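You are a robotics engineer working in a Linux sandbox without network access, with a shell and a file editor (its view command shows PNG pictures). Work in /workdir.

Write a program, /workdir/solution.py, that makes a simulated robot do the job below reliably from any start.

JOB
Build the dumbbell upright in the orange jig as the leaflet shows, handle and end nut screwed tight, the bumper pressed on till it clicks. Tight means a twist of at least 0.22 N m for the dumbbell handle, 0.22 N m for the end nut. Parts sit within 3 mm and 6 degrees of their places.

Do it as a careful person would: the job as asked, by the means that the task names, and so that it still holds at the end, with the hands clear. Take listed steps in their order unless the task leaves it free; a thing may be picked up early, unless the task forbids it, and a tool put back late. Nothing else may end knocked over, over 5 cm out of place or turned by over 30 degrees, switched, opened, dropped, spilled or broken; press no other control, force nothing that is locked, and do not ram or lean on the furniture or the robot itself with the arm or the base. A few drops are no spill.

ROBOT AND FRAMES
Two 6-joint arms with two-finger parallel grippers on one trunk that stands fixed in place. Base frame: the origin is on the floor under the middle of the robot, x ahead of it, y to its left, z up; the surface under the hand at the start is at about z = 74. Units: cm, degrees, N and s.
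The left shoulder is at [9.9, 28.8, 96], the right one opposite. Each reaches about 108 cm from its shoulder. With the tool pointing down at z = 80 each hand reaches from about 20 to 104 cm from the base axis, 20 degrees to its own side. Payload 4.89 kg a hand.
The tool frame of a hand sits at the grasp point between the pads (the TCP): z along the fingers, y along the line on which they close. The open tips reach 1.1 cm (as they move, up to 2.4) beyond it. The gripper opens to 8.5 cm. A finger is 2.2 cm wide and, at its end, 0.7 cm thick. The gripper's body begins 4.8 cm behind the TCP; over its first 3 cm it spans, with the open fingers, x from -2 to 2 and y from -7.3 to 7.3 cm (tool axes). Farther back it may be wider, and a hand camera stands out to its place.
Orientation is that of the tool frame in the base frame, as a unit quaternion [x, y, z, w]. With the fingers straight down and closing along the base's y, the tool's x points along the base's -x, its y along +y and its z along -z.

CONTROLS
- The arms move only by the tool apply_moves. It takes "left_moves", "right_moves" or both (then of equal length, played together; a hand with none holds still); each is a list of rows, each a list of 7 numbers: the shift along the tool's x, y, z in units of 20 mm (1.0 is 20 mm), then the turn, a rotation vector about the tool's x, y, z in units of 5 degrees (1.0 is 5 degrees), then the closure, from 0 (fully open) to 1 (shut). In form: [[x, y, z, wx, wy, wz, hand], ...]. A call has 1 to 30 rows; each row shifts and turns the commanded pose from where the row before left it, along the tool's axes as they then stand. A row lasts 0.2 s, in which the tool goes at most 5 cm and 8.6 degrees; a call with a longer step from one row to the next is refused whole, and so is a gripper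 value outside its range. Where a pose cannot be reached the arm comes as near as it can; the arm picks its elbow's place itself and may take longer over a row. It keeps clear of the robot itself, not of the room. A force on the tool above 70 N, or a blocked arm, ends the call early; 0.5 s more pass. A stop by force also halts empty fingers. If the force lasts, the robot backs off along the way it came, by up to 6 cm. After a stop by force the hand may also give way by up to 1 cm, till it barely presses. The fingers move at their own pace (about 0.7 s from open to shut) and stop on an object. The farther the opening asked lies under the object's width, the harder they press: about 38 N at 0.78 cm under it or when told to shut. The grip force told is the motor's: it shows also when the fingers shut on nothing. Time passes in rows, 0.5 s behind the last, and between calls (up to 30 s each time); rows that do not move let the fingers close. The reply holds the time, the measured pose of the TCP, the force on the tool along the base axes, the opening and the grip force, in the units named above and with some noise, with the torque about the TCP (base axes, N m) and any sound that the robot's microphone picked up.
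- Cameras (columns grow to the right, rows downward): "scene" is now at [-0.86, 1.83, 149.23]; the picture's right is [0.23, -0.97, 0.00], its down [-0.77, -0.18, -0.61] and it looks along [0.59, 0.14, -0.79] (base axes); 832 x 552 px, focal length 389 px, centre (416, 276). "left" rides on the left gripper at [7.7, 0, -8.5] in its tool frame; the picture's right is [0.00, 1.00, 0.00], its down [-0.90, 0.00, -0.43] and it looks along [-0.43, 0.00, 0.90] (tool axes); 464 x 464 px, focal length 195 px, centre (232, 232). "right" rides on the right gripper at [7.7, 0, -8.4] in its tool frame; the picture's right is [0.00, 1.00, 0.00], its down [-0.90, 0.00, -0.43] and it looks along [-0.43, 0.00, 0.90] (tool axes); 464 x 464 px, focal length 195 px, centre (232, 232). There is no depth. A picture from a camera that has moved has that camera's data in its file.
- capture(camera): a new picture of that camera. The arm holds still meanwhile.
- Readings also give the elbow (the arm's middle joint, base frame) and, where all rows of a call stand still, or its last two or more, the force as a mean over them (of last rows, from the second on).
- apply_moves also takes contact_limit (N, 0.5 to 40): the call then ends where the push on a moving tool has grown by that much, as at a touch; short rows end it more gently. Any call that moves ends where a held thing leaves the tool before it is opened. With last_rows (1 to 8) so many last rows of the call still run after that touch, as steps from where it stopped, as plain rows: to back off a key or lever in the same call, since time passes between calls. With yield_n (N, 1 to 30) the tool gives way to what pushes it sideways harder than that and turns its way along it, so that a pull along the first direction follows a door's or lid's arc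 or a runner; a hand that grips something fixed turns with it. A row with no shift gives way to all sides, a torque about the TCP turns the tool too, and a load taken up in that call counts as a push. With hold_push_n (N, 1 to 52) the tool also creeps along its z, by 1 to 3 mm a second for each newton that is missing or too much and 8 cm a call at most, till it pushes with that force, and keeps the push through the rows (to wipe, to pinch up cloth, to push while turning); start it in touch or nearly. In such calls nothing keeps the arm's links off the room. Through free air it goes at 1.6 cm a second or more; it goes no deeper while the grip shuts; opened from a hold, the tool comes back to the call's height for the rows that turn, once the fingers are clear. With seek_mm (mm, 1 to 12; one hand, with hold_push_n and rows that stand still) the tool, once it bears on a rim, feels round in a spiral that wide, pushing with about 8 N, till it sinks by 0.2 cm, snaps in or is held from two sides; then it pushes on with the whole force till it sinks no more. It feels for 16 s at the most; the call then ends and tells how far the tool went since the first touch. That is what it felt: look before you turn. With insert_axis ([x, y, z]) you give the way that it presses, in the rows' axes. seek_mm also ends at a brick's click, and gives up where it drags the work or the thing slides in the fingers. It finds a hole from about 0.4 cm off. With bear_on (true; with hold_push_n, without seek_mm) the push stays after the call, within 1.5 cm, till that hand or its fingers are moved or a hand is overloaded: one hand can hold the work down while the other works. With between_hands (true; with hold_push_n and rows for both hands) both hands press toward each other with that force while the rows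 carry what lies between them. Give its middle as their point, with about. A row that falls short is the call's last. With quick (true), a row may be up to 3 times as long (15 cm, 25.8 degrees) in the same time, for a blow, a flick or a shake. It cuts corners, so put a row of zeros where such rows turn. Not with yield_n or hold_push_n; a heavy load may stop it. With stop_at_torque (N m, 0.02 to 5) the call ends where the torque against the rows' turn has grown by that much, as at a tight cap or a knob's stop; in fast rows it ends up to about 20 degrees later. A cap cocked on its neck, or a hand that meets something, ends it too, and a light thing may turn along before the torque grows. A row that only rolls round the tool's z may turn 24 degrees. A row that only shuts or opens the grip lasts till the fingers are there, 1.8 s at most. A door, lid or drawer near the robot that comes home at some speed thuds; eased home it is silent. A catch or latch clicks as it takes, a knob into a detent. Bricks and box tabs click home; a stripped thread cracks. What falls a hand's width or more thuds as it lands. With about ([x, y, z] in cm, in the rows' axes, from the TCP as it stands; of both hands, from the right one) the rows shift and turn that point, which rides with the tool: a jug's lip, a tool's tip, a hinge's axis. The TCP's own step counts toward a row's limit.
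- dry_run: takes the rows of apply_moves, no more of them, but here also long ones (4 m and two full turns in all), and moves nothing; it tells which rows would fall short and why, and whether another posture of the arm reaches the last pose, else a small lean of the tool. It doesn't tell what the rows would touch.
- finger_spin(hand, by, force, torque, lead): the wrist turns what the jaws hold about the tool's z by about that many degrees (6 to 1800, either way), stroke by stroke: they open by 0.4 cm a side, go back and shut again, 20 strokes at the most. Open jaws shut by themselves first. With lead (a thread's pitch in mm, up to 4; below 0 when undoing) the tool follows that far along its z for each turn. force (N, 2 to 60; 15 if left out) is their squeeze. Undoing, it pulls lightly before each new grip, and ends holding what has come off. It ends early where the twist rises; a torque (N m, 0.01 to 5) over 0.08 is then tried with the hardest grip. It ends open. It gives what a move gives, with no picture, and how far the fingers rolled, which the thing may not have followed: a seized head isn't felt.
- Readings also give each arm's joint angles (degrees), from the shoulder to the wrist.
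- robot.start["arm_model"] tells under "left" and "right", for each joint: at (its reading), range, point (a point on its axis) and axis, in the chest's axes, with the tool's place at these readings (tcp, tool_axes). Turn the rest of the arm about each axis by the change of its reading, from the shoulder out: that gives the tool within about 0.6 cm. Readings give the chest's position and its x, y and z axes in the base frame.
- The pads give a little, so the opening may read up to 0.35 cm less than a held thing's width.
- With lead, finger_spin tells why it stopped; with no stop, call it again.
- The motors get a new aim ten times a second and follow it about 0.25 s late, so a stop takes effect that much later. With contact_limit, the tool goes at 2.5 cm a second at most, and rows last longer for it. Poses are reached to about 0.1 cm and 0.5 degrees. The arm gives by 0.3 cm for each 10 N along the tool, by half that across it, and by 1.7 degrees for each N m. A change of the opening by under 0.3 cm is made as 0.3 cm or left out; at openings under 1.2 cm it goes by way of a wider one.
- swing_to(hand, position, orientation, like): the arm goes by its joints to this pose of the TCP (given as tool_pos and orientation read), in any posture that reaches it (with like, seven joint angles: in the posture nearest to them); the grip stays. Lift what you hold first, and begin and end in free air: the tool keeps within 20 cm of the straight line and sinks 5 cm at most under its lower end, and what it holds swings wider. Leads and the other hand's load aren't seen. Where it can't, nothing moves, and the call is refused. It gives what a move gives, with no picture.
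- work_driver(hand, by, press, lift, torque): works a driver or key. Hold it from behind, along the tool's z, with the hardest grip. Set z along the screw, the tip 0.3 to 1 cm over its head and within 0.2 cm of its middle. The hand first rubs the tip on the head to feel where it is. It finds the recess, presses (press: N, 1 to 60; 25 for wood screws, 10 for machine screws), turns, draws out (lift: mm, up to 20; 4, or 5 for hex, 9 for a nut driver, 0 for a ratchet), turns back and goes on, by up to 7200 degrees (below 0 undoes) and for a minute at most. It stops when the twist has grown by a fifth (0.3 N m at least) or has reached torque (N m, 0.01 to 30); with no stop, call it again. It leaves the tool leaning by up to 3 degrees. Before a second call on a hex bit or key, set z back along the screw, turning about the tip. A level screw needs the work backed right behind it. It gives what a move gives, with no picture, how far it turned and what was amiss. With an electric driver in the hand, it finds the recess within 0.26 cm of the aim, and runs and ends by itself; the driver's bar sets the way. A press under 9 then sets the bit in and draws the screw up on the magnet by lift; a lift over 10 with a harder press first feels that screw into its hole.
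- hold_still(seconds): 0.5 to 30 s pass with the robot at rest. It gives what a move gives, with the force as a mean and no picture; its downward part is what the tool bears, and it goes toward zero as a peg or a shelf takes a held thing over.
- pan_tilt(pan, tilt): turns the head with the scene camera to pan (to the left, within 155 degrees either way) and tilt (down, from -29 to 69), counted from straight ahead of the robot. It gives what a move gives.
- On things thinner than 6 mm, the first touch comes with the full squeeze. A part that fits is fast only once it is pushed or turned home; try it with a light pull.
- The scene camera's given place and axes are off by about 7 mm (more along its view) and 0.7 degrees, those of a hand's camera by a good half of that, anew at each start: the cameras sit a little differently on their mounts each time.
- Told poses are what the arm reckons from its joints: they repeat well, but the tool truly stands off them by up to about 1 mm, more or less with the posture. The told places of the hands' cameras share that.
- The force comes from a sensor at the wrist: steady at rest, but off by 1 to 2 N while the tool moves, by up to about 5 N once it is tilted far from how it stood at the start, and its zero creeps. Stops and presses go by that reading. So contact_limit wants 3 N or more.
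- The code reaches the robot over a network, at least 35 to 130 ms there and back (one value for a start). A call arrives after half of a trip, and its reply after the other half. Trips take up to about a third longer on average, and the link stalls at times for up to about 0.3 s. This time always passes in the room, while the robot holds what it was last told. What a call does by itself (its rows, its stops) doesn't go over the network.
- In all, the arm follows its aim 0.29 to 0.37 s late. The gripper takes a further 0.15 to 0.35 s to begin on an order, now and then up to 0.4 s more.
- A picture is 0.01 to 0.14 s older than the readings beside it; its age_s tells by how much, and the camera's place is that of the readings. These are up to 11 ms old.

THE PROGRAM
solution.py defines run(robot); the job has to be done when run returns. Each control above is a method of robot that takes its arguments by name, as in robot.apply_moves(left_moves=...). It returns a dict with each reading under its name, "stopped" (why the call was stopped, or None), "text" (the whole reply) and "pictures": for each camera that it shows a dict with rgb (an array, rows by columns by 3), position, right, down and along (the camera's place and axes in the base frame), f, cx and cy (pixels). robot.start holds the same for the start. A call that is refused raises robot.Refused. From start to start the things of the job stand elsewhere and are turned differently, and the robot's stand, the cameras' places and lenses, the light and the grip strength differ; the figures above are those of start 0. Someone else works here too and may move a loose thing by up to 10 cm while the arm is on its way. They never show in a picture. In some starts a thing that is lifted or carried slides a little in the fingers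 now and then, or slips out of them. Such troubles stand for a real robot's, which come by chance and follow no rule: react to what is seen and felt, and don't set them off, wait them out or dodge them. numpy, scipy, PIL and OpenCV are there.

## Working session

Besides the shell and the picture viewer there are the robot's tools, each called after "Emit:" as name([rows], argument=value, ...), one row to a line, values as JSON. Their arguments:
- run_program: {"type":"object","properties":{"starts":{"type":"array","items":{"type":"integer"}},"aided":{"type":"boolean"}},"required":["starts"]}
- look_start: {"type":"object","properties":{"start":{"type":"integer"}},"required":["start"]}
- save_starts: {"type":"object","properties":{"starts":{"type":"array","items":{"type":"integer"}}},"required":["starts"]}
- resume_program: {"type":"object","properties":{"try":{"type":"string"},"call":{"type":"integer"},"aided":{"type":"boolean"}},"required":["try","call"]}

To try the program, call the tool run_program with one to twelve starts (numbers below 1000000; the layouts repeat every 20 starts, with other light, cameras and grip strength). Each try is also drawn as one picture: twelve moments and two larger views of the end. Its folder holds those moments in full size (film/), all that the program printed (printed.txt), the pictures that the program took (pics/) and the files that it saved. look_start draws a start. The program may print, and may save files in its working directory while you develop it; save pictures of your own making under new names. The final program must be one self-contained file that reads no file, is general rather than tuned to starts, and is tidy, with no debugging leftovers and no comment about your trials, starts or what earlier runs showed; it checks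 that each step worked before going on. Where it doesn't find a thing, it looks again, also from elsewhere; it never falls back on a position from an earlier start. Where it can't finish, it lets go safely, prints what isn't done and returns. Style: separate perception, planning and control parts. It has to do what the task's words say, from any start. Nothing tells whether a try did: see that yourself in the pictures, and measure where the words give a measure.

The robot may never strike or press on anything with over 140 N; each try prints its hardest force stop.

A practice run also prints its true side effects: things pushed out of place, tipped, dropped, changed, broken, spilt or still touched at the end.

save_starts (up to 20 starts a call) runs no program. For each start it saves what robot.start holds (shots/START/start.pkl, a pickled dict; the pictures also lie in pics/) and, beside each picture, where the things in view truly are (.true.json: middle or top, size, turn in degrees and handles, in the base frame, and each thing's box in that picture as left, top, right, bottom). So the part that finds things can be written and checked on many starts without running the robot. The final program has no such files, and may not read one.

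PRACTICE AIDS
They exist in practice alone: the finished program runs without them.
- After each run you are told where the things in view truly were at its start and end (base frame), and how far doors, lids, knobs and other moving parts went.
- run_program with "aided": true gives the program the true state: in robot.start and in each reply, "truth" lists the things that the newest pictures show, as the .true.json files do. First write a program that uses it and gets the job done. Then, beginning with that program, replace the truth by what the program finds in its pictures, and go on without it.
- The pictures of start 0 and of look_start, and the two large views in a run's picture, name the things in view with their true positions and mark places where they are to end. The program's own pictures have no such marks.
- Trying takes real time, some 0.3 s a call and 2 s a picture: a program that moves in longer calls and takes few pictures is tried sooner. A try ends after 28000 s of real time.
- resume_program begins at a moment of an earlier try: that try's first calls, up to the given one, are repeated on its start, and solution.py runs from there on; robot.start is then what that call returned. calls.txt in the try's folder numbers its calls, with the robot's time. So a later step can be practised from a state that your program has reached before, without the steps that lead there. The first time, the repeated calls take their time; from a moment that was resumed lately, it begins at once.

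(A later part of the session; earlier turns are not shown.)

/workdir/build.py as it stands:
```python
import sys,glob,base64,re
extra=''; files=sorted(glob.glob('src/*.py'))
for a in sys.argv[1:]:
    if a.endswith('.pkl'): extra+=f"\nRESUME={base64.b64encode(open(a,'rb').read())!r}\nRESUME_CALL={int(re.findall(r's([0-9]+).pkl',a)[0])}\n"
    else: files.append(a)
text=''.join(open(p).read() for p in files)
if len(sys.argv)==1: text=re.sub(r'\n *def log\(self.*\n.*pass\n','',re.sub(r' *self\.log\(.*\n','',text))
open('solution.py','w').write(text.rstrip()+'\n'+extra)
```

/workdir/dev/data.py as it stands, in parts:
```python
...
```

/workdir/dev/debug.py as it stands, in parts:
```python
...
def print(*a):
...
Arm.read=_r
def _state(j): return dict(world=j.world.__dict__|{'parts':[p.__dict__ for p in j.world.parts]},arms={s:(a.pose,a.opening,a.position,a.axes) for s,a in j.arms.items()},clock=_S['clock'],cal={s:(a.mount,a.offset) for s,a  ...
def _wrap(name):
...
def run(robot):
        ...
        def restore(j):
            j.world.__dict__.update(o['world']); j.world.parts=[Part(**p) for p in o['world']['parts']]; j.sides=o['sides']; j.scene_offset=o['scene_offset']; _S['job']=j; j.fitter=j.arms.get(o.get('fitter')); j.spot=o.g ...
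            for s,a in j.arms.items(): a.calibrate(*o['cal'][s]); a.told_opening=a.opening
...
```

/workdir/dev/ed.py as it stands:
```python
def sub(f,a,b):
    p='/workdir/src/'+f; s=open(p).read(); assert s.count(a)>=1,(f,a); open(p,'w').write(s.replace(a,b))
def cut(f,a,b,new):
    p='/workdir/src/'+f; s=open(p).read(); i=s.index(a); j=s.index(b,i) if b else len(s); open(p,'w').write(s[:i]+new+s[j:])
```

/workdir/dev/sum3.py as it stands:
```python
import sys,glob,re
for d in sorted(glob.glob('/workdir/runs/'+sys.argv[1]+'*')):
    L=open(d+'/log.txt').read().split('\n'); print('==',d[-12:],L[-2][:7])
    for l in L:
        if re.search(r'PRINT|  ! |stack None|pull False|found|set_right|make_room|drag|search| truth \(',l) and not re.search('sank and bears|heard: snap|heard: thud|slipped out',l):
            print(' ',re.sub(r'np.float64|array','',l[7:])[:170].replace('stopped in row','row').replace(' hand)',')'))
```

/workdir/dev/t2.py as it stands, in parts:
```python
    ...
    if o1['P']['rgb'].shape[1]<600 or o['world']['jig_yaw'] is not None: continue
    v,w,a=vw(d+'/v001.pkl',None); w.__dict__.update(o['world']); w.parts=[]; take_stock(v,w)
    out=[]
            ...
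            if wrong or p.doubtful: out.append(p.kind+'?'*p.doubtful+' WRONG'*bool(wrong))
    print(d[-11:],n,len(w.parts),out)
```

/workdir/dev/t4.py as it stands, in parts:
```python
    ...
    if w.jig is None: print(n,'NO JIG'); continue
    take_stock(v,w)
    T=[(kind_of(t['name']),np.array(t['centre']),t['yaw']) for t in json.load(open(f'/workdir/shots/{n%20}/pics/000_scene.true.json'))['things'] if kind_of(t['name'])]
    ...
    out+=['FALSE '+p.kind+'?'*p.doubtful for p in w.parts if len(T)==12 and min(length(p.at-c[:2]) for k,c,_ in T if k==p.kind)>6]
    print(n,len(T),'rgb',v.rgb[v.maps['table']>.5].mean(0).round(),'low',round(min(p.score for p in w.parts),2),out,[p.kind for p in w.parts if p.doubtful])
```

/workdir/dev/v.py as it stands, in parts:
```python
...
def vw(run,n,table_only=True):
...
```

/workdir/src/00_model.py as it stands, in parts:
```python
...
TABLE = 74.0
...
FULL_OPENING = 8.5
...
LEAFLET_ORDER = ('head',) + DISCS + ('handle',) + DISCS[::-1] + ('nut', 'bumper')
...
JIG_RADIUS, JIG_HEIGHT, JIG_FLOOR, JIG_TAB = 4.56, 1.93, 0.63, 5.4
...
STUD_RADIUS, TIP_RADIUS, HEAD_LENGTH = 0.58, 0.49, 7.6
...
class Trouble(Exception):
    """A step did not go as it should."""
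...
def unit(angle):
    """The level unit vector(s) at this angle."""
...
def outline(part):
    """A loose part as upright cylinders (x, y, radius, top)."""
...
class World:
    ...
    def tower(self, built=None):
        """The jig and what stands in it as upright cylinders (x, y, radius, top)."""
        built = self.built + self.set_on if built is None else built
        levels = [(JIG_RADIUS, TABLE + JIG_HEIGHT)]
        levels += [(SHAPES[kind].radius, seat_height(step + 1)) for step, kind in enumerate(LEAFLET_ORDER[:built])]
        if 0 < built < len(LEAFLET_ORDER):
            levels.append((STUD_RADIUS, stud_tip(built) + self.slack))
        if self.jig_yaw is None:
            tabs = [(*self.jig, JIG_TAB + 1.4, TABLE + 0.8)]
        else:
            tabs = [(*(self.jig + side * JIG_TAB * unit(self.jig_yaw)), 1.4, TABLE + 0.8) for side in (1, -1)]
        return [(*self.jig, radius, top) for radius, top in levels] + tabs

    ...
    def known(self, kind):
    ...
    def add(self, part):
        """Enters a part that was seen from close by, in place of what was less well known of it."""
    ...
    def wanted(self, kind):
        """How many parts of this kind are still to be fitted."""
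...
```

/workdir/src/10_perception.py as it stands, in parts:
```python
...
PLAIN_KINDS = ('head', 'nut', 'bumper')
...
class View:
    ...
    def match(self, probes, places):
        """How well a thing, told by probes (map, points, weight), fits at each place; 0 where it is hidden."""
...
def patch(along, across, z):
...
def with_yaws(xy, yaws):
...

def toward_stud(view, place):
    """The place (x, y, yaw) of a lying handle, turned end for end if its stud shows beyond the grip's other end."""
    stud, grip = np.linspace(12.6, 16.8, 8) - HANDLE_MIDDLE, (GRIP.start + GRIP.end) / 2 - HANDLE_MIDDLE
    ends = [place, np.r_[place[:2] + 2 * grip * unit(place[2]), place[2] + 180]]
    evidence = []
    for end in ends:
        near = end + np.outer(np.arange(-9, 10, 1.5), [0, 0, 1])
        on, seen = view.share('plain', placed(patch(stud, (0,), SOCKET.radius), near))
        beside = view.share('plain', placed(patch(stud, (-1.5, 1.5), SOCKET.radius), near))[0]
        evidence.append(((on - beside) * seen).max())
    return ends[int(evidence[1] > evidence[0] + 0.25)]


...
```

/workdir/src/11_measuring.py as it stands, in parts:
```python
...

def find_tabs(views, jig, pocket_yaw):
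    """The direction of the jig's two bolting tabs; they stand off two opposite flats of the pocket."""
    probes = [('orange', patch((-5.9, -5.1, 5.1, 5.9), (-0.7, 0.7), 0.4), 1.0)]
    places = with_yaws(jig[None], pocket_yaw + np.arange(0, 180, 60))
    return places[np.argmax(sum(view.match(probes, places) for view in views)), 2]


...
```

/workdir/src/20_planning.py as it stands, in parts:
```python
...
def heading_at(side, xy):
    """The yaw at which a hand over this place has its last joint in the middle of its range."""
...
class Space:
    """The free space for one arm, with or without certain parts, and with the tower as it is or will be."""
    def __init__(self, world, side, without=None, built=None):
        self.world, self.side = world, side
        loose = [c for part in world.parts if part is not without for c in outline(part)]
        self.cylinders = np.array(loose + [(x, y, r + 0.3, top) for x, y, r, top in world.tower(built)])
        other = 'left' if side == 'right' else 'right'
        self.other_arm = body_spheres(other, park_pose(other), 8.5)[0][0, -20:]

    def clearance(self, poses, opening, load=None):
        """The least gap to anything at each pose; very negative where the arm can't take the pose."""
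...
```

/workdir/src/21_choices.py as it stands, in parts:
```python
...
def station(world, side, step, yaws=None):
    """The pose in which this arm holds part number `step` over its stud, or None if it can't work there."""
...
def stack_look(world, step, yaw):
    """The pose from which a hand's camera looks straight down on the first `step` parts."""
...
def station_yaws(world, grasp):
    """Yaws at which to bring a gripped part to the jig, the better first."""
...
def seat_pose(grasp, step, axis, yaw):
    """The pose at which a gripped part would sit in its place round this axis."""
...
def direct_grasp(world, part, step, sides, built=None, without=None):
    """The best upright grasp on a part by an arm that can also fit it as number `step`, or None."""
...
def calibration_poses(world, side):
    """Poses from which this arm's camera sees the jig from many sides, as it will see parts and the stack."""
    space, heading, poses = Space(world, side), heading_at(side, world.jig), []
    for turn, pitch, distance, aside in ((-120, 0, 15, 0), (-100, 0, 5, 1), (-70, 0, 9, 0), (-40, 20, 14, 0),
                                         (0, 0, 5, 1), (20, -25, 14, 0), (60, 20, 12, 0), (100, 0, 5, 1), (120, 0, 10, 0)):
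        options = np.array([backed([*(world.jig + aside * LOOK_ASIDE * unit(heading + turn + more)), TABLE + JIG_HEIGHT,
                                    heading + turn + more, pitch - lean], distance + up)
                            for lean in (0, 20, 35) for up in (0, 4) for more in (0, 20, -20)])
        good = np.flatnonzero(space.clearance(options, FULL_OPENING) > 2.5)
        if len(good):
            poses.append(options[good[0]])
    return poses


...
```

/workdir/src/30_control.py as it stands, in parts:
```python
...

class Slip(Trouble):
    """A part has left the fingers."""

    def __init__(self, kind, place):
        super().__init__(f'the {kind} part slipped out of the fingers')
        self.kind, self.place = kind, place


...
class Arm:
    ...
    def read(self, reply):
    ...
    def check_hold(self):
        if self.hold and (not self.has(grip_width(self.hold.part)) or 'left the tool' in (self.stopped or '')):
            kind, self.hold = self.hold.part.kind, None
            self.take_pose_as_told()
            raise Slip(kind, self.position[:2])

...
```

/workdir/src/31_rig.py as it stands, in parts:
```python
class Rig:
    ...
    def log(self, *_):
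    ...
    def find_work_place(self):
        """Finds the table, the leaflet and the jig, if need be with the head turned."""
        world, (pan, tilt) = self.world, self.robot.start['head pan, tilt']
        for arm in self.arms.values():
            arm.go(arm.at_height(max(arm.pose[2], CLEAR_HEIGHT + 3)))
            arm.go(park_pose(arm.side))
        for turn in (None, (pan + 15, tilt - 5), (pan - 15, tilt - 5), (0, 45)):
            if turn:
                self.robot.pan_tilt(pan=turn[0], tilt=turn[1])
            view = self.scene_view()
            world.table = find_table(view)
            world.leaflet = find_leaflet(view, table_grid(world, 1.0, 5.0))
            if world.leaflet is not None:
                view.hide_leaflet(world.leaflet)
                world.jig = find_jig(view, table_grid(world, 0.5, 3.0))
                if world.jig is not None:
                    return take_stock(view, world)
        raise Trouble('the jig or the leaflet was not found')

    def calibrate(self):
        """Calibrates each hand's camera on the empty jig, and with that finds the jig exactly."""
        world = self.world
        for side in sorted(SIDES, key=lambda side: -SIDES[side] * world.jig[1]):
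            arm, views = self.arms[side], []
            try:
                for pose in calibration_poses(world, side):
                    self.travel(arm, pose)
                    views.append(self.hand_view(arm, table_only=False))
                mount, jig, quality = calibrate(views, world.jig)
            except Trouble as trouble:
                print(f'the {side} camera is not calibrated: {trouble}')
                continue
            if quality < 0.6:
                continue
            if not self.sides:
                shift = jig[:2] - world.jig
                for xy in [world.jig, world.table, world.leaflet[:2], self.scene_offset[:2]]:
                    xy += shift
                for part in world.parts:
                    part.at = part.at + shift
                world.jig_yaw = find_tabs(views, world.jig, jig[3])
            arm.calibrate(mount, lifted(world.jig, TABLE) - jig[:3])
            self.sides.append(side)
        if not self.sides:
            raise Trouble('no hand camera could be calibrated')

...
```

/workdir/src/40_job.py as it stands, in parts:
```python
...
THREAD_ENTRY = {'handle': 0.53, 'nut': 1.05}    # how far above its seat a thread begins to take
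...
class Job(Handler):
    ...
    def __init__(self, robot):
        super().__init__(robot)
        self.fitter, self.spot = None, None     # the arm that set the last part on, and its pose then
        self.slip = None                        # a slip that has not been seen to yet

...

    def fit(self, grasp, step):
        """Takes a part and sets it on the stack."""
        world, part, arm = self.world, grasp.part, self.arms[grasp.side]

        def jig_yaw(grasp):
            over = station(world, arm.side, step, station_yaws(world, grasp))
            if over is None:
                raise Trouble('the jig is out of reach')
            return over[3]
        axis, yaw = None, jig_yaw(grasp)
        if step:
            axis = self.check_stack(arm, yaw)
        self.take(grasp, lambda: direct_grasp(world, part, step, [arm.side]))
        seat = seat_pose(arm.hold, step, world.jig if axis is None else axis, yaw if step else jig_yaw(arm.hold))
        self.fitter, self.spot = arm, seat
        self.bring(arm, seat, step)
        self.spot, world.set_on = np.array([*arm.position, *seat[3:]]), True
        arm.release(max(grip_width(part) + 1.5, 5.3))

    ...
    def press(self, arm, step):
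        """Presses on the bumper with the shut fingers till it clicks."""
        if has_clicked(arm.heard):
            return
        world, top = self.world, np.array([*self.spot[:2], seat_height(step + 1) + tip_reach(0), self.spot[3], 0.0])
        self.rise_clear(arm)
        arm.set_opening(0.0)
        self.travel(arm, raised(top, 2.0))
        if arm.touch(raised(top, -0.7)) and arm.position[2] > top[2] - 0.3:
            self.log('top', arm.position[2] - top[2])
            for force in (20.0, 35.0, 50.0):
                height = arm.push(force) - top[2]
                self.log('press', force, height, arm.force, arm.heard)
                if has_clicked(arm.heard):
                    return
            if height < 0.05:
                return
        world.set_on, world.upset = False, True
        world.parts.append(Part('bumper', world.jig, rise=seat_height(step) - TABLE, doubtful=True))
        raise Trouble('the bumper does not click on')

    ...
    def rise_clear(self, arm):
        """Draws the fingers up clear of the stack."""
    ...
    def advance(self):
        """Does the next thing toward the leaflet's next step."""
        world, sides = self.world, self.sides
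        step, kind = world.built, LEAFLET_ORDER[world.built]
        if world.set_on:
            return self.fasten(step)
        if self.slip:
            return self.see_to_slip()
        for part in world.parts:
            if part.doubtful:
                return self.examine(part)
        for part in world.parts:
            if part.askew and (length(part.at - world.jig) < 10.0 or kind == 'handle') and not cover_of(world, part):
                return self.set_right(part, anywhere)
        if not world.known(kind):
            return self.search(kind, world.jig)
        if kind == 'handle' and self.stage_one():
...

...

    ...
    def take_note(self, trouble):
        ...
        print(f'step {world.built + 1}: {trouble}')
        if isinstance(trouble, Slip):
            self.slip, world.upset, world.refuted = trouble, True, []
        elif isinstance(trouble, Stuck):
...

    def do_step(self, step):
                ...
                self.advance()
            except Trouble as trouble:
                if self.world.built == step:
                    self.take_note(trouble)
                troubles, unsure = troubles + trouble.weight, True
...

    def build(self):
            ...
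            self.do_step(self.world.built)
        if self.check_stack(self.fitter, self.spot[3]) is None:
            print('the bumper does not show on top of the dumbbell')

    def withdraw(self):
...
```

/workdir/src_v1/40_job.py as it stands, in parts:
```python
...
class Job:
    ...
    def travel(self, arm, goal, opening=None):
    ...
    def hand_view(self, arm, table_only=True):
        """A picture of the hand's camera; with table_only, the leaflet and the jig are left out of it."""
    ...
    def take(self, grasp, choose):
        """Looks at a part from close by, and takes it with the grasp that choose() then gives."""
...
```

View /workdir/pics/m1.png

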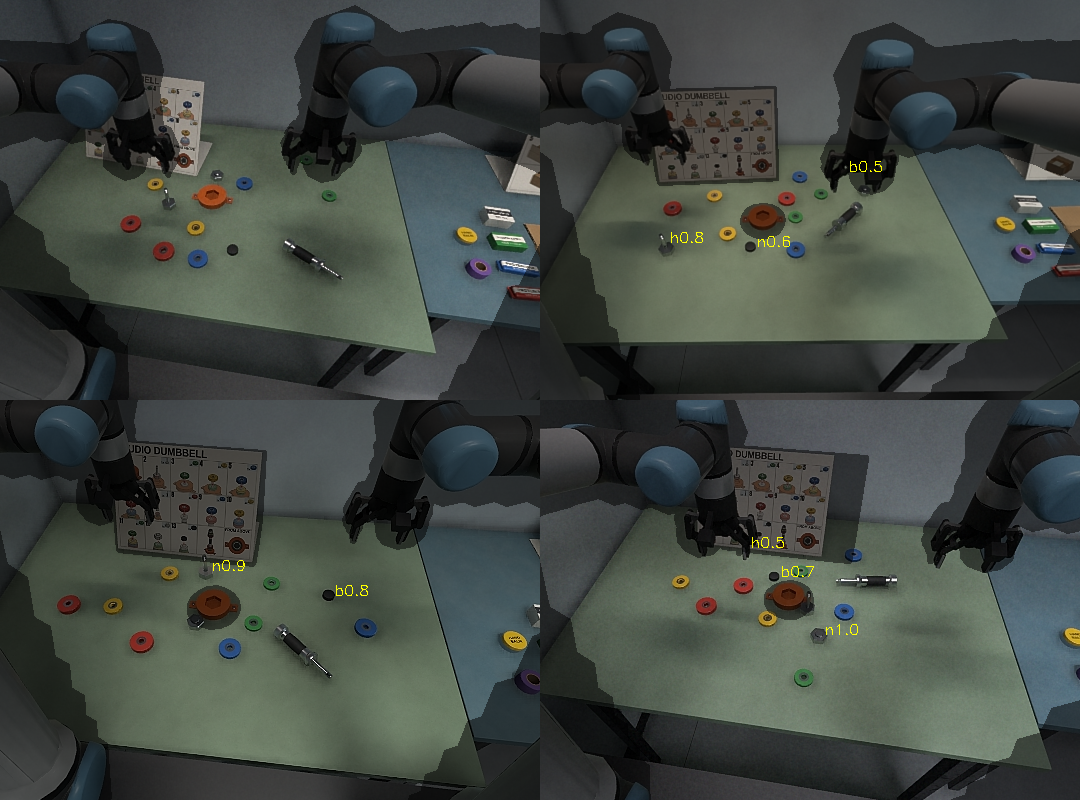

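```bash
cd /workdir && cat > dev/e1.py <<'E'
from ed import *
cut('11_measuring.py','def find_tabs','def calibrate','')
sub('10_perception.py','''def toward_stud(''','''def find_tabs(views, jig, yaws):
    """Which of these directions is that of the jig's two bolting tabs."""
    probes = [('orange', patch((-5.9, -5.1, 5.1, 5.9), (-0.7, 0.7), 0.4), 1.0)]
    return yaws[np.argmax(sum(view.match(probes, with_yaws(jig[None], yaws)) for view in views))]


def toward_stud(''')
sub('31_rig.py','find_tabs(views, world.jig, jig[3])','find_tabs(views, world.jig, jig[3] + np.arange(0, 180, 60))')
sub('31_rig.py','''                if world.jig is not None:
                    return take_stock''','''                if world.jig is not None:
                    world.jig_yaw = find_tabs([view], world.jig, np.arange(0, 180, 4))
                    return take_stock''')
sub('00_model.py','''        if self.jig_yaw is None:
            tabs = [(*self.jig, JIG_TAB + 1.4, TABLE + 0.8)]
        else:
            tabs = [(*(self.jig + side * JIG_TAB * unit(self.jig_yaw)), 1.4, TABLE + 0.8) for side in (1, -1)]
''','''        tabs = [(*(self.jig + side * JIG_TAB * unit(self.jig_yaw)), 1.4, TABLE + 0.8) for side in (1, -1)]
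''')
E
dev/py dev/e1.py; sed -i 's/^    take_stock(v,w)$/    w.jig_yaw=find_tabs([v],w.jig,np.arange(0,180,4)); take_stock(v,w)/; s/print(n,len(T),/print(n,w.jig_yaw,/' dev/t4.py; dev/py dev/t4.py $(seq 1001 1019) | cut -c1-150 | grep -v "\[\] \[\]$"
sed -i "s/w.parts=\[\]; take_stock(v,w)/w.parts=[]; w.jig_yaw=find_tabs([v],w.jig,np.arange(0,180,4)); take_stock(v,w)/; s/print(d\[-11:\],n,/print(d[-11:],w.jig_yaw,/" dev/t2.py; dev/py dev/t2.py | paste - - - -
```

```text
1003 88 rgb [ 93. 102.  84.] low 0.55 ['nut hidden', 'bumper MISSED', 'FALSE nut', 'FALSE bumper'] []
1004 88 rgb [83. 95. 78.] low 0.79 ['head MISSED', 'nut MISSED', 'FALSE head?', 'FALSE nut?'] ['head', 'nut']
1012 88 rgb [74. 84. 73.] low 0.76 ['red hidden'] []
021_start23 96 12 []	021_start25 96 12 []	022_start40 12 12 []	022_start41 24 12 []
022_start42 96 12 []	022_start44 96 12 ['head? WRONG', 'nut? WRONG']	022_start46 100 12 []	022_start47 84 12 []
022_start48 100 12 []	022_start49 100 12 []	023_start24 100 12 ['head? WRONG', 'nut? WRONG']	024_start50 96 12 []
024_start51 84 12 []	024_start52 96 12 []	024_start53 96 12 []	024_start54 88 12 []
024_start55 92 12 ['head?']	024_start56 100 12 []	024_start57 84 12 []	024_start58 16 12 []
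024_start59 100 12 []	024_start63 96 12 []	024_start65 92 12 []	028_start20 88 12 []
028_start21 88 12 []	028_start22 88 12 []	028_start23 92 12 []	028_start26 0 12 []
028_start27 88 12 []	028_start28 92 12 []	028_start29 92 12 []	029_start20 88 12 []
029_start22 88 12 []	029_start23 92 12 []	029_start27 88 12 []	029_start33 88 12 []
029_start34 88 12 []	029_start36 88 12 []	029_start37 92 12 []	030_start21 88 12 []
030_start24 88 12 ['head?', 'nut?']	030_start25 92 12 []	030_start30 92 12 []	030_start31 92 12 []
030_start32 88 12 []	030_start35 92 12 []	030_start36 88 12 []	030_start38 92 12 []
030_start39 92 12 []			
```

```bash
cd /workdir && cat > dev/e1.py <<'E'
from ed import *
sub('10_perception.py','''    probes = [('orange', patch((-5.9, -5.1, 5.1, 5.9), (-0.7, 0.7), 0.4), 1.0)]
''','''    along = (-5.9, -5.1, 5.1, 5.9)
    probes = [('orange', patch(along, (-0.7, 0.7), 0.4), 1.0), ('orange', patch(along, (-2.0, 2.0), 0.4), -1.0)]
''')
E
dev/py dev/e1.py; sed -i "s/w.parts=\[\]; w.jig_yaw=/w.parts=[]; w.jig=find_jig(v,table_grid(w,.5,3.)); w.jig_yaw=/" dev/t2.py; dev/py dev/t2.py | cut -c1-3,10- | paste - - - - - -
cat > dev/t5.py <<'E'
from v import *
import re
out=[]
for d in sorted(glob.glob('/workdir/runs/0[23][0489]_*'))[6::2]:
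    L=open(d+'/log.txt').read().split('\n'); i=[i for i,l in enumerate(L) if '  cal ' in l]
    if not i: continue
    w=vw(f'{d}/v020.pkl',None)[1]; views=[vw(f'{d}/v{n:03d}.pkl',None,False)[0] for n in range(2,10)]
    out.append(round(float(find_tabs(views,w.jig,np.array([30.,90,150])))))
print(out)
E
dev/py dev/t5.py
```

```text
02123 88 12 []	02125 92 12 []	02240 92 12 []	02241 88 12 []	02242 88 12 []	02244 88 12 ['head? WRONG', 'nut? WRONG']
02246 84 11 []	02247 92 12 []	02248 92 12 []	02249 88 12 []	02324 92 12 ['head? WRONG', 'nut? WRONG']	02450 88 12 []
02451 88 12 []	02452 88 12 []	02453 88 12 []	02454 88 12 []	02455 92 12 ['head?']	02456 92 12 []
02457 88 12 []	02458 92 12 []	02459 92 12 []	02463 92 12 []	02465 92 12 []	02820 88 12 []
02821 88 12 []	02822 88 12 []	02823 92 12 []	02826 84 12 ['head? WRONG', 'nut? WRONG']	02827 88 12 []	02828 92 12 []
02829 92 12 []	02920 88 12 []	02922 88 12 []	02923 88 12 []	02927 88 12 []	02933 92 12 []
02934 88 12 []	02936 88 12 []	02937 92 12 []	03021 88 12 []	03024 92 12 ['head? WRONG', 'nut? WRONG']	03025 92 12 []
03030 92 12 []	03031 92 12 []	03032 88 12 []	03035 88 12 []	03036 88 12 []	03038 92 12 []
03039 92 12 []					AttributeError: 'NoneType' object has no attribute 'radians'

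The above exception was the direct cause of the following exception:

Traceback (most recent call last):
  File "/workdir/dev/t5.py", line 7, in <module>
    w=vw(f'{d}/v020.pkl',None)[1]; views=[vw(f'{d}/v{n:03d}.pkl',None,False)[0] for n in range(2,10)]
                                          ~~^^^^^^^^^^^^^^^^^^^^^^^^^^^^^^^^
  File "/workdir/dev/v.py", line 22, in vw
    return (j.scene_view() if arm is None else j.hand_view(arm,table_only)),j.world,arm
                                               ~~~~~~~~~~~^^^^^^^^^^^^^^^^
  File "S", line 1723, in hand_view
  File "S", line 233, in tower
  File "S", line 101, in unit
TypeError: loop of ufunc does not support argument 0 of type NoneType which has no callable radians method
```

```bash
cd /workdir && cat > dev/e1.py <<'E'
from ed import *
sub('20_planning.py','''        loose = [c for part in world.parts if part is not without for c in outline(part)]
''','''        others = [part for part in world.parts if part is not without]
        loose = [c for part in others for c in outline(part)]
        if world.wanted('head'):    # a grey part that is in doubt may be the tall head
            loose += [(*part.at, 1.5, TABLE + HEAD_LENGTH) for part in others if part.doubtful and part.kind in PLAIN_KINDS]
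''')
sub('21_choices.py','''    space, heading, poses = Space(world, side), heading_at(side, world.jig), []
    for turn, pitch, distance, aside''','''    space, heading, poses = Space(world, side), heading_at(side, world.jig), []
    lowest = TABLE if world.known('head') else TABLE + HEAD_LENGTH + 2.5
    for turn, pitch, distance, aside''')
sub('21_choices.py','''        good = np.flatnonzero(space.clearance(options, FULL_OPENING) > 2.5)
''','''        good = np.flatnonzero((space.clearance(options, FULL_OPENING) > 2.5) & (options[:, 2] > lowest))
''')
E
dev/py dev/e1.py; sed -i "s/j.world.__dict__.update(o\['world'\]); j.world.parts/j.world.__dict__.update(o['world']); j.world.jig_yaw=90. if j.world.jig_yaw is None else j.world.jig_yaw; j.world.parts/" dev/v.py; dev/py dev/t5.py; python build.py dev/debug.py && python -c "import solution" && echo ok; grep -n "jig_yaw" src/*.py | cut -c1-140
```

```text
[90, 90, 90, 90, 90, 90, 90, 90, 90, 90, 90, 90, 90, 90, 90, 90, 90, 90, 90]
ok
src/00_model.py:217:        self.jig_yaw = None     # toward one of its tabs, which is also toward a flat of its pocket
src/00_model.py:233:        tabs = [(*(self.jig + side * JIG_TAB * unit(self.jig_yaw)), 1.4, TABLE + 0.8) for side in (1, -1)]
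src/21_choices.py:111:        yaws = heading + wrap(grasp.pose[3] - part.yaw + world.jig_yaw + np.arange(0, 360, 60) - heading)
src/31_rig.py:67:                    world.jig_yaw = find_tabs([view], world.jig, np.arange(0, 180, 4))
src/31_rig.py:92:                world.jig_yaw = find_tabs(views, world.jig, jig[3] + np.arange(0, 180, 60))
src/40_job.py:33:        def jig_yaw(grasp):
src/40_job.py:38:        axis, yaw = None, jig_yaw(grasp)
src/40_job.py:42:        seat = seat_pose(arm.hold, step, world.jig if axis is None else axis, yaw if step else jig_yaw(arm.hold))
```

```bash
cd /workdir && grep -n -A22 "DROP red" runs/030_start30/log.txt | grep -v " view " | cut -c1-170; grep -c "stack None" runs/0[23]*/log.txt | grep -v ":0"
```

```text
161: 456.3 c247 PRINT DROP red [62.78 13.78 84.33] from jig 0.01
162- 460.8 c250 touch red (-0.15, 0) 2.58 2.55 [ 0.1  0.5 -3. ] [-0.08 -0.01  0.02]
163- 465.1 c254 touch red (0, 0.15) 2.70 2.58 [ 1.1  0.4 -2.4] [-0.12  0.02  0.03]
164- 470.8 c259 touch red (0, -0.15) 2.65 2.70 [ 1.7  0.5 -1.1] [-0.01  0.    0.03]
165- 474.1 c262 touch red (0.3, 0) 2.77 2.70 [ 0.1  0.6 -3.3] [-0.06  0.04  0.02]
166- 479.8 c267 touch red (-0.3, 0) 2.37 2.77 [ 0.4  0.4 -2.9] [-0.06  0.    0.02]
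167- 481.0 c268 again 2.29 [ 1.3  0.4 -2.8]
168- 482.9 c269   ! left stopped in row 7 (left hand): the held thing left the tool [] [63.18 13.66 82.1 ] 1.16
169- 482.9 c269 PRINT step 5: the red part slipped out of the fingers
170- 486.1 c271 survey
172- 489.2 c273   parts gre[43.6 -6.9] yel[68.4 44.7] blu[58.6  1.2] red[58.  43.1] han[86.1 -0.5]90 nut[48.9  0.8] bum[52.2  8.9] red[74.8 11.6]?
173- 489.2 c273 advance 4
174- 489.2 c273 examine red [62.77 13.79]
179- 505.6 c281 found
180- 505.6 c281   truth
181- 505.6 c281 advance 4
182- 505.6 c281 examine red [74.83 11.61]
```

```bash
cd /workdir && cat > dev/e1.py <<'E'
from ed import *
sub('30_control.py','''class Slip(Trouble):
    """A part has left the fingers."""

    def __init__(self, kind, place):
        super().__init__(f'the {kind} part slipped out of the fingers')
''','''class Astray(Trouble):
    """A part is not where it should be; it was last known to be at this place."""

    def __init__(self, kind, place, how):
        super().__init__(f'the {kind} part {how}')
''')
sub('30_control.py','raise Slip(kind, self.position[:2])',"raise Astray(kind, self.position[:2], 'slipped out of the fingers')")
cut('40_job.py','''        self.slip = None ''','''    def fit(''','''        self.astray = None                      # a part gone astray that has not been looked for yet
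        self.doubted = set()                    # the steps whose parts have been examined on the stack

    def check_stack(self, arm, yaw):
        """Looks down on the stack and returns its axis.  If the last part doesn't show, its step is opened again."""
        world, last = self.world, self.world.built - 1
        self.travel(arm, stack_look(world, world.built, yaw), FULL_OPENING)
        axis = measure_stack(self.hand_view(arm, table_only=False), world, last)
        self.log('stack', None if axis is None else axis - world.jig)
        if axis is None and LEAFLET_ORDER[last] not in THREAD_ENTRY and last not in self.doubted:
            self.doubted.add(last)
            world.built = last
            raise Astray(LEAFLET_ORDER[last], world.jig, 'does not show on top of the stack')
        return world.jig if axis is None else axis

''')
cut('40_job.py','''        def jig_yaw(grasp):''','''        self.fitter, self.spot = arm, seat''','''        def seat_yaw(grasp):
            over = station(world, arm.side, step, station_yaws(world, grasp))
            if over is None:
                raise Trouble('the jig is out of reach')
            return over[3]
        yaw = seat_yaw(grasp)
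        axis = self.check_stack(arm, yaw) if step else world.jig
        self.take(grasp, lambda: direct_grasp(world, part, step, [arm.side]))
        seat = seat_pose(arm.hold, step, axis, yaw if step else seat_yaw(arm.hold))
''')
sub('40_job.py','''        self.rise_clear(arm)

    def see_to_slip(self):
        """Finds the part that has slipped.  It may have come down on its place."""
        world, kind, place = self.world, self.slip.kind, self.slip.place
        self.slip, step = None, world.built
''','''        self.rise_clear(arm)
        if world.built == len(LEAFLET_ORDER):
            self.check_stack(arm, self.spot[3])

    def recover(self):
        """Finds the part that has gone astray.  It may have come down on its place."""
        world, kind, place = self.world, self.astray.kind, self.astray.place
        self.astray, step = None, world.built
''')
sub('40_job.py','''        if self.slip:
            return self.see_to_slip()
''','''        if self.astray:
            return self.recover()
''')
sub('40_job.py','''        if isinstance(trouble, Slip):
            self.slip, world.upset''','''        if isinstance(trouble, Astray):
            self.astray, world.upset''')
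sub('40_job.py','if self.world.built == step:','if self.world.built <= step:')
sub('40_job.py','''        if self.check_stack(self.fitter, self.spot[3]) is None:
            print('the bumper does not show on top of the dumbbell')
''','')
E
dev/py dev/e1.py
sed -i "s/slip=j.slip and (j.slip.kind,j.slip.place)/slip=j.astray and (j.astray.kind,j.astray.place)/; s/j.slip=o.get('slip') and Slip(\*o\['slip'\])/j.astray=o.get('slip') and Astray(*o['slip'],'')/" dev/debug.py
cat > dev/exp_none.py <<'E'


_ms=measure_stack
def measure_stack(view,world,step):
    return None if step in ((0,3,5,9,11) if world.jig[1]>10 else (1,4,6,10,11)) else _ms(view,world,step)
E
python build.py dev/debug.py dev/exp_none.py && python -c "import solution" && grep -n "lip" src/*.py | grep -v "clip" | cut -c1-150
```

```text
src/30_control.py:179:            raise Astray(kind, self.position[:2], 'slipped out of the fingers')
src/40_job.py:5:TIGHT, TIGHT_ENOUGH = 0.42, 0.30    # N m: what is aimed at, and what will do where the fingers slip first
```

Emit:
run_program(starts=[24,26,46], aided=true)

```text
start 24: the program ran to its end; ended at 920 s after 455 calls; force stops 0; side effects: none; picture: runs/032_start24/film.png
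truly, at the start (base frame, cm): studded head middle [69.5, 17.8, 77.8], turned -83.0 degrees; green weight disc middle [67.5, -1.5, 74.5], turned -65.0 degrees; yellow weight disc middle [68.2, 28.3, 74.5], turned 85.0 degrees; blue weight disc middle [54.6, -26.4, 74.6], turned 6.0 degrees; red weight disc middle [53.8, 53.0, 74.7], turned -28.0 degrees; red weight disc middle [44.1, 29.9, 74.7], turned 1.0 degrees; blue weight disc middle [44.7, 7.7, 74.6], turned 170.0 degrees; yellow weight disc middle [54.6, 40.9, 74.5], turned -9.0 degrees; green weight disc middle [53.0, 2.5, 74.5], turned -177.0 degrees; dumbbell handle middle [44.7, -10.3, 75.9], turned -128.0 degrees; end nut middle [51.5, 17.5, 75.2], turned -64.0 degrees; end bumper middle [64.8, -17.4, 74.6], turned 144.0 degrees; leaflet middle [85.9, 25.3, 87.3], turned -92.0 degrees
truly, at the end (base frame, cm): green weight disc middle [57.8, 13.8, 76.9], turned -59.0 degrees; yellow weight disc middle [57.8, 13.8, 95.8], turned 69.0 degrees; blue weight disc middle [57.8, 13.8, 79.1], turned 34.0 degrees; red weight disc middle [57.8, 13.7, 80.4], turned -75.0 degrees; red weight disc middle [57.8, 13.8, 93.4], turned -16.0 degrees; blue weight disc middle [57.8, 13.8, 94.7], turned 167.0 degrees; yellow weight disc middle [57.7, 13.8, 77.9], turned -42.0 degrees; green weight disc middle [57.8, 13.8, 96.9], turned -173.0 degrees; dumbbell handle middle [57.8, 13.8, 89.8], turned -146.0 degrees; end nut middle [57.8, 13.8, 98.6], turned -46.0 degrees; end bumper middle [57.8, 13.8, 99.8], turned 171.0 degrees
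the dumbbell is built

start 26: the program ran to its end; ended at 886 s after 443 calls; force stops 0; side effects: none; picture: runs/032_start26/film.png
truly, at the start (base frame, cm): studded head middle [64.0, 2.9, 77.8], turned 146.0 degrees; green weight disc middle [42.1, 1.6, 74.5], turned -133.0 degrees; yellow weight disc middle [69.2, 42.1, 74.5], turned -41.0 degrees; blue weight disc middle [64.5, -7.5, 74.6], turned -102.0 degrees; red weight disc middle [60.9, 31.6, 74.7], turned 144.0 degrees; red weight disc middle [70.3, 22.8, 74.7], turned 108.0 degrees; blue weight disc middle [89.1, -9.7, 74.6], turned 158.0 degrees; yellow weight disc middle [58.9, 13.5, 74.5], turned -156.0 degrees; green weight disc middle [79.2, 6.4, 74.5], turned 38.0 degrees; dumbbell handle middle [76.5, -13.3, 75.9], turned 88.0 degrees; end nut middle [54.9, -1.0, 75.2], turned -120.0 degrees; end bumper middle [75.7, 14.3, 74.6], turned -144.0 degrees
truly, at the end (base frame, cm): green weight disc middle [67.8, 8.8, 96.9], turned -119.0 degrees; yellow weight disc middle [67.7, 8.8, 77.9], turned -79.0 degrees; blue weight disc middle [67.8, 8.9, 94.7], turned -156.0 degrees; red weight disc middle [67.7, 8.8, 80.4], turned 118.0 degrees; red weight disc middle [67.7, 8.8, 93.4], turned 90.0 degrees; blue weight disc middle [67.7, 8.8, 79.1], turned 171.0 degrees; yellow weight disc middle [67.8, 8.8, 95.8], turned -161.0 degrees; green weight disc middle [67.8, 8.7, 76.9], turned 42.0 degrees; dumbbell handle middle [67.8, 8.8, 89.8], turned -99.0 degrees; end nut middle [67.8, 8.8, 98.6], turned -54.0 degrees; end bumper middle [67.8, 8.8, 99.8], turned -151.0 degrees
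the dumbbell is built

start 46: the program ran to its end; ended at 829 s after 411 calls; force stops 0; side effects: none; picture: runs/032_start46/film.png
truly, at the start (base frame, cm): studded head middle [64.0, 2.9, 77.8], turned 146.0 degrees; green weight disc middle [42.1, 1.7, 74.5], turned -133.0 degrees; yellow weight disc middle [69.2, 42.1, 74.5], turned -41.0 degrees; blue weight disc middle [64.5, -7.4, 74.6], turned -102.0 degrees; red weight disc middle [60.9, 31.6, 74.7], turned 144.0 degrees; red weight disc middle [70.3, 22.8, 74.7], turned 108.0 degrees; blue weight disc middle [89.1, -9.7, 74.6], turned 158.0 degrees; yellow weight disc middle [58.9, 13.5, 74.5], turned -156.0 degrees; green weight disc middle [79.2, 6.4, 74.5], turned 38.0 degrees; dumbbell handle middle [76.5, -13.3, 75.9], turned 88.0 degrees; end nut middle [54.9, -1.0, 75.2], turned -120.0 degrees; end bumper middle [75.7, 14.4, 74.6], turned -144.0 degrees; leaflet middle [97.2, 21.4, 87.3], turned -91.0 degrees; balm tin middle [63.8, -67.0, 75.1], turned -82.0 degrees
truly, at the end (base frame, cm): green weight disc middle [67.8, 8.8, 96.9], turned -118.0 degrees; yellow weight disc middle [67.8, 8.8, 77.9], turned -76.0 degrees; blue weight disc middle [67.8, 8.8, 94.7], turned -153.0 degrees; red weight disc middle [67.9, 8.8, 80.4], turned 118.0 degrees; red weight disc middle [67.8, 8.8, 93.4], turned 94.0 degrees; blue weight disc middle [67.8, 8.8, 79.1], turned 170.0 degrees; yellow weight disc middle [67.8, 8.8, 95.8], turned -159.0 degrees; green weight disc middle [67.8, 8.8, 76.9], turned 42.0 degrees; dumbbell handle middle [67.8, 8.8, 89.8], turned -95.0 degrees; end nut middle [67.8, 8.8, 98.6], turned -53.0 degrees; end bumper middle [67.8, 8.8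, 99.8], turned -151.0 degrees
the dumbbell is built
```

```bash
cd /workdir && python dev/sum3.py 032 | grep -v "truth\|set_right" | cut -c1-120; grep -h "  parts" runs/032_start*/log.txt | awk '$1<8' | sed 's/.*han/han/' | cut -c1-150
```

```text
== /032_start24  919.8 
  c51 found ('nut', ([51.48, 17.53]), -124, 0, 0.0, (21.2))
  c60 found
  c60 search head [57.87 13.83]
  c78 stack None
  c78 PRINT step 1: the head part does not show on top of the stack
  c89 found ('head', ([57.79, 13.81]), -88, 0, (0.56), (19.1))
  c107 found ('head', ([40.28, 19.93]), 91, 0, 0.0, (20.9))
  c120 stack None
  c166 stack None
  c166 PRINT step 4: the blue part does not show on top of the stack
  c177 found ('blue', ([57.89, 13.86]), 46, 0, (4.37), (24.8))
  c180 stack None
  c262 stack None
  c326 stack None
  c326 PRINT step 10: the green part does not show on top of the stack
  c337 found ('green', ([57.86, 13.88]), -88, 0, (22.27), (21.8))
  c341 stack None
  c438 stack None
  c438 PRINT step 12: the bumper part does not show on top of the stack
  c449 found ('bumper', ([57.81, 13.8 ]), -149, 0, (25.05), (16.4))
  c453 stack None
  c455 PRINT the dumbbell is built
== /032_start26  886.4 
  c74 stack None
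  c74 PRINT step 2: the green part does not show on top of the stack
  c85 found ('green', ([67.82,  8.72]), 137, 0, (2.25), (19.1))
  c88 stack None
  c156 stack None
  c156 PRINT step 5: the red part does not show on top of the stack
  c167 found ('red', ([67.77,  8.79]), -110, 0, (5.67), (34.9))
  c171 stack None
  c239 found
  c248 found ('red', ([69.71, 18.93]), -12, 0, 0.0, (38.9))
  c266 stack None
  c266 PRINT step 7: the red part does not show on top of the stack
  c277 found ('red', ([67.67,  8.82]), 149, 0, (18.47), (29.9))
  c281 stack None
  c406 stack None
  c427 stack None
  c427 PRINT step 12: the bumper part does not show on top of the stack
  c438 found ('bumper', ([67.75,  8.78]), -159, 0, (24.92), (17.2))
  c441 stack None
  c443 PRINT the dumbbell is built
== /032_start46  829.3 
  c76 stack None
  c76 PRINT step 2: the green part does not show on top of the stack
  c87 found ('green', ([67.84,  8.76]), 134, 0, (2.3), (16.6))
  c90 stack None
  c157 stack None
  c157 PRINT step 5: the red part does not show on top of the stack
  c168 found ('red', ([67.9 ,  8.84]), 31, 0, (5.66), (31.7))
  c172 stack None
  c235 stack None
  c235 PRINT step 7: the red part does not show on top of the stack
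  c246 found ('red', ([67.79,  8.81]), -99, 0, (18.57), (27.3))
  c250 stack None
  c374 stack None
  c395 stack None
  c395 PRINT step 12: the bumper part does not show on top of the stack
  c406 found ('bumper', ([67.75,  8.81]), -77, 0, (25.01), (16.2))
  c409 stack None
  c411 PRINT the dumbbell is built
han[47.5 -8.7]90 hea[52.1 17.4]? nut[70.4 18. ]? bum[ 65.5 -17.6]
han[ 77.9 -17.8]90 hea[64.9  1.5] nut[55.6 -2.4] bum[76.3 12.5]
han[ 76.2 -15.5]90 nut[54.4 -0.9] bum[74.7 14.5]
```

```bash
cd /workdir && sed -n '/  cal /,/stack None/p' runs/032_start24/log.txt | cut -c1-140 | tail -n +2; sed -n '/  cal /,/ take /p' runs/032_start46/log.txt | cut -c1-30,130-260 | tail -n +2
```

```text
  54.5 c42 advance 0
  54.5 c42 examine head [52.09 17.51]
  65.3 c45   view 20
  69.0 c47   view 21
  72.6 c49   view 22
  76.3 c51   view 23
  76.3 c51 found ('nut', array([51.48, 17.53]), -124, 0, 0.0, np.float64(21.2))
  76.3 c51 advance 0
  76.3 c51 examine head [70.33 18.12]
  92.4 c54   view 24
  96.0 c56   view 25
  99.7 c58   view 26
 103.3 c60   view 27
 103.3 c60 found
 103.3 c60 advance 0
 103.3 c60 search head [57.87 13.83]
 103.3 c60 survey
 111.7 c62   view 28
 111.7 c62   parts gre[53.7  2.5] gre[68.3 -1.3] yel[54.5 40.9] yel[68.4 28.5] blu[45.1  7.6] blu[ 55.8 -26.5] red[44.3 29.9] red[53.5 53. ]
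 111.7 c62 advance 0
 111.7 c62 take head [68.95 11.69] left [ 68.95  11.69  79.05 -14.65   0.  ] 5.40 5.70
 115.6 c64   view 29
 122.8 c68   took [68.17 11.46] 0.81 [ 68.24  11.5   79.02 -15.01   0.  ] 5.12 1.15
 132.9 c74 touch head (0, 0) -0.01 1.30 [-0.3 -0.2 -2.1] [ 0.03 -0.09  0.03]
 134.9 c75 advance 0
 134.9 c75 fasten 0
 136.4 c76 advance 1
 138.0 c78   view 30
 138.0 c78 stack None
  55.6 c43 survey
  60.9 c45   view 20
  60.9 c45   parts gre[43.2  12. 32.] han[ 78.  -15.2]90 nut[56.3 -0.7] bum[76.6 14.7] hea[64.7  2.7]
  60.9 c45 advance 0
  60.9 c45 take head [64.67  2
```

```bash
cd /workdir && cat > dev/e1.py <<'E'
from ed import *
sub('40_job.py','''    except Trouble as trouble:
        print(f'stopped: {trouble}')
''','''    except Exception as error:      # whatever it was, the hands still have to let go and withdraw
        print(f'stopped: {error!r}')
''')
E
dev/py dev/e1.py; python build.py && python - <<'E'
import ast,re,collections
s=open('/workdir/solution.py').read(); t=ast.parse(s)
words=collections.Counter(re.findall(r'[A-Za-z_]\w*',re.sub(r'""".*?"""|#.*','',s,flags=0)))
defs=[n.name for n in ast.walk(t) if isinstance(n,(ast.FunctionDef,ast.ClassDef))]
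defs+=[x.id for n in t.body if isinstance(n,ast.Assign) for x in ast.walk(n) if isinstance(x,ast.Name) and isinstance(x.ctx,ast.Store)]
defs+=[(a.asname or a.name) for n in t.body if isinstance(n,(ast.Import,ast.ImportFrom)) for a in n.names]
print('unused',[d for d in defs if words[d]<2])
for f in ast.walk(t):
    if isinstance(f,ast.FunctionDef):
        st={x.id for x in ast.walk(f) if isinstance(x,ast.Name) and isinstance(x.ctx,ast.Store)}|{a.arg for a in f.args.args}
        ld={x.id for x in ast.walk(f) if isinstance(x,ast.Name) and isinstance(x.ctx,ast.Load)}
        if st-ld-{'_','self'}: print(f.name,st-ld-{'_','self'})
L=s.split('\n'); print(len(L),'long',[(i+1,len(l)) for i,l in enumerate(L) if len(l)>120])
print('blank',[i for i in range(3,len(L)) if not(L[i].strip() or L[i-1].strip() or L[i-2].strip())], [i+1 for i,l in enumerate(L) if l!=l.rstrip()])
print([ (i+1,l[:30]) for i,l in enumerate(L) if re.match(r'(def|class|@|# [=-]{3})',l) and i>2 and L[i-2].strip() and not L[i-1].startswith(('@','#'))])
print(re.findall(r'.*(?:open\(|log\(self|self\.log|truth|debug|trial|start \d).*',s))
E
python -m pyflakes solution.py 2>&1 | head; python -m pycodestyle --max-line-length=125 solution.py 2>&1 | head
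```

```text
unused []
calibrate {'xy'}
2264 long [(646, 121), (864, 124), (895, 122), (900, 122), (911, 123), (949, 122), (969, 122), (977, 124), (983, 125), (1116, 124), (1246, 122), (1463, 123), (1665, 121), (1897, 123), (2082, 126)]
blank [] []
[(18, '# ============================'), (392, 'def patch(along, across, z):')]
[]
python3.13: No module named pyflakes
python3.13: No module named pycodestyle
```

```bash
cd /workdir && for n in 646 864 895 900 911 949 969 977 983 1116 1246 1463 1665 1897 2082; do sed -n ${n}p solution.py; done; echo; sed -n '/^class Job/,/def bring/p' solution.py; sed -n '/def tighten/,/def screw/p' solution.py
```

```text
        return np.vstack([ring_edges(COLLAR.radius, COLLAR.end - 0.05), ring_edges(TIP_RADIUS + 0.03, shape.height, 24)])
        hollow = (parts[i - 1].radius if i else holes[0] or 0, parts[i + 1].radius if i + 1 < len(parts) else holes[1] or 0)
        found = cv2.remap(image, np.float32(x * view.focal + view.centre[0]), np.float32(y * view.focal + view.centre[1]),
            share = np.clip((points[beyond, 2] - top) / np.maximum(points[beyond, 2] - eye[:, 2:], 1e-3), 0, 1)[..., None]
        face = found[:, count:, 2] * np.maximum(area, 0) * shown[:, count:] * ((mirrored_up > 0.3) | (surface.mirror == 0))
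        kept = np.unique(np.concatenate([order[:keep // 2]] + [order[classes[order] == c][:keep // 8] for c in range(6)]))
    return Part(kind, middle[:2], bearing(turn[:, 2 if 0 < tilt < 180 else 0]), tilt, rise if rise > 0.25 else 0.0, score)
    found, explained = [], [part for part in sure if part.kind == sought.kind or {part.kind, sought.kind}.isdisjoint(DISCS)]
        best = max((find_pose(views, kind, sought.at, reach, things) for kind in sorted(kinds)), key=lambda part: part.score)
            loose += [(*part.at, 1.5, TABLE + HEAD_LENGTH) for part in others if part.doubtful and part.kind in PLAIN_KINDS]
            if any(length(np.subtract(a[:2], b[:2])) < a[2] + b[2] - 0.25 for a in outline(part) for b in outline(other)):
                                         (0, 0, 5, 1), (20, -25, 14, 0), (60, 20, 12, 0), (100, 0, 5, 1), (120, 0, 10, 0)):
        """Shuts, on a soft thing only a little.  True if something of this width, or up to `more`, is in the fingers."""
            return next((grasp for grasp in grasps() if plan_move(self.world, grasp, suits if insist else anywhere)), None)
            if twists[-1] > TIGHT or (len(twists) > 4 and min(twists[-4:]) > TIGHT_ENOUGH and twists[-1] < twists[-4] + 0.02):

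class Job(Handler):
    """The leaflet's steps."""

    def __init__(self, robot):
        super().__init__(robot)
        self.fitter, self.spot = None, None     # the arm that set the last part on, and its pose then
        self.astray = None                      # a part gone astray that has not been looked for yet
        self.doubted = set()                    # the steps whose parts have been examined on the stack

    def check_stack(self, arm, yaw):
        """Looks down on the stack and returns its axis.  If the last part doesn't show, its step is opened again."""
        world, last = self.world, self.world.built - 1
        self.travel(arm, stack_look(world, world.built, yaw), FULL_OPENING)
        axis = measure_stack(self.hand_view(arm, table_only=False), world, last)
        if axis is None and LEAFLET_ORDER[last] not in THREAD_ENTRY and last not in self.doubted:
            self.doubted.add(last)
            world.built = last
            raise Astray(LEAFLET_ORDER[last], world.jig, 'does not show on top of the stack')
        return world.jig if axis is None else axis

    def fit(self, grasp, step):
        """Takes a part and sets it on the stack."""
        world, part, arm = self.world, grasp.part, self.arms[grasp.side]

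        def seat_yaw(grasp):
            over = station(world, arm.side, step, station_yaws(world, grasp))
            if over is None:
                raise Trouble('the jig is out of reach')
            return over[3]
        yaw = seat_yaw(grasp)
        axis = self.check_stack(arm, yaw) if step else world.jig
        self.take(grasp, lambda: direct_grasp(world, part, step, [arm.side]))
        seat = seat_pose(arm.hold, step, axis, yaw if step else seat_yaw(arm.hold))
        self.fitter, self.spot = arm, seat
        self.bring(arm, seat, step)
        self.spot, world.set_on = np.array([*arm.position, *seat[3:]]), True
        arm.release(max(grip_width(part) + 1.5, 5.3))

    def bring(self, arm, seat, step):
    def tighten(self, arm, free):
        """Turns on by small steps.  True once the twist over `free` is that of a tight thread."""
        twists = []
        while len(twists) < 16 and arm.roll_angle > -ROLL_RANGE - 8:
            arm.roll(float(np.clip((TIGHT + 0.05 - (twists or [0.2])[-1]) * 20, 2, 6)), 2.0)
            twists.append(arm.torque[2] - free)
            self.world.nut_yaw = arm.pose[3] + 30
            if twists[-1] > TIGHT or (len(twists) > 4 and min(twists[-4:]) > TIGHT_ENOUGH and twists[-1] < twists[-4] + 0.02):
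                return True
        return False

    def screw(self, arm, step):
```

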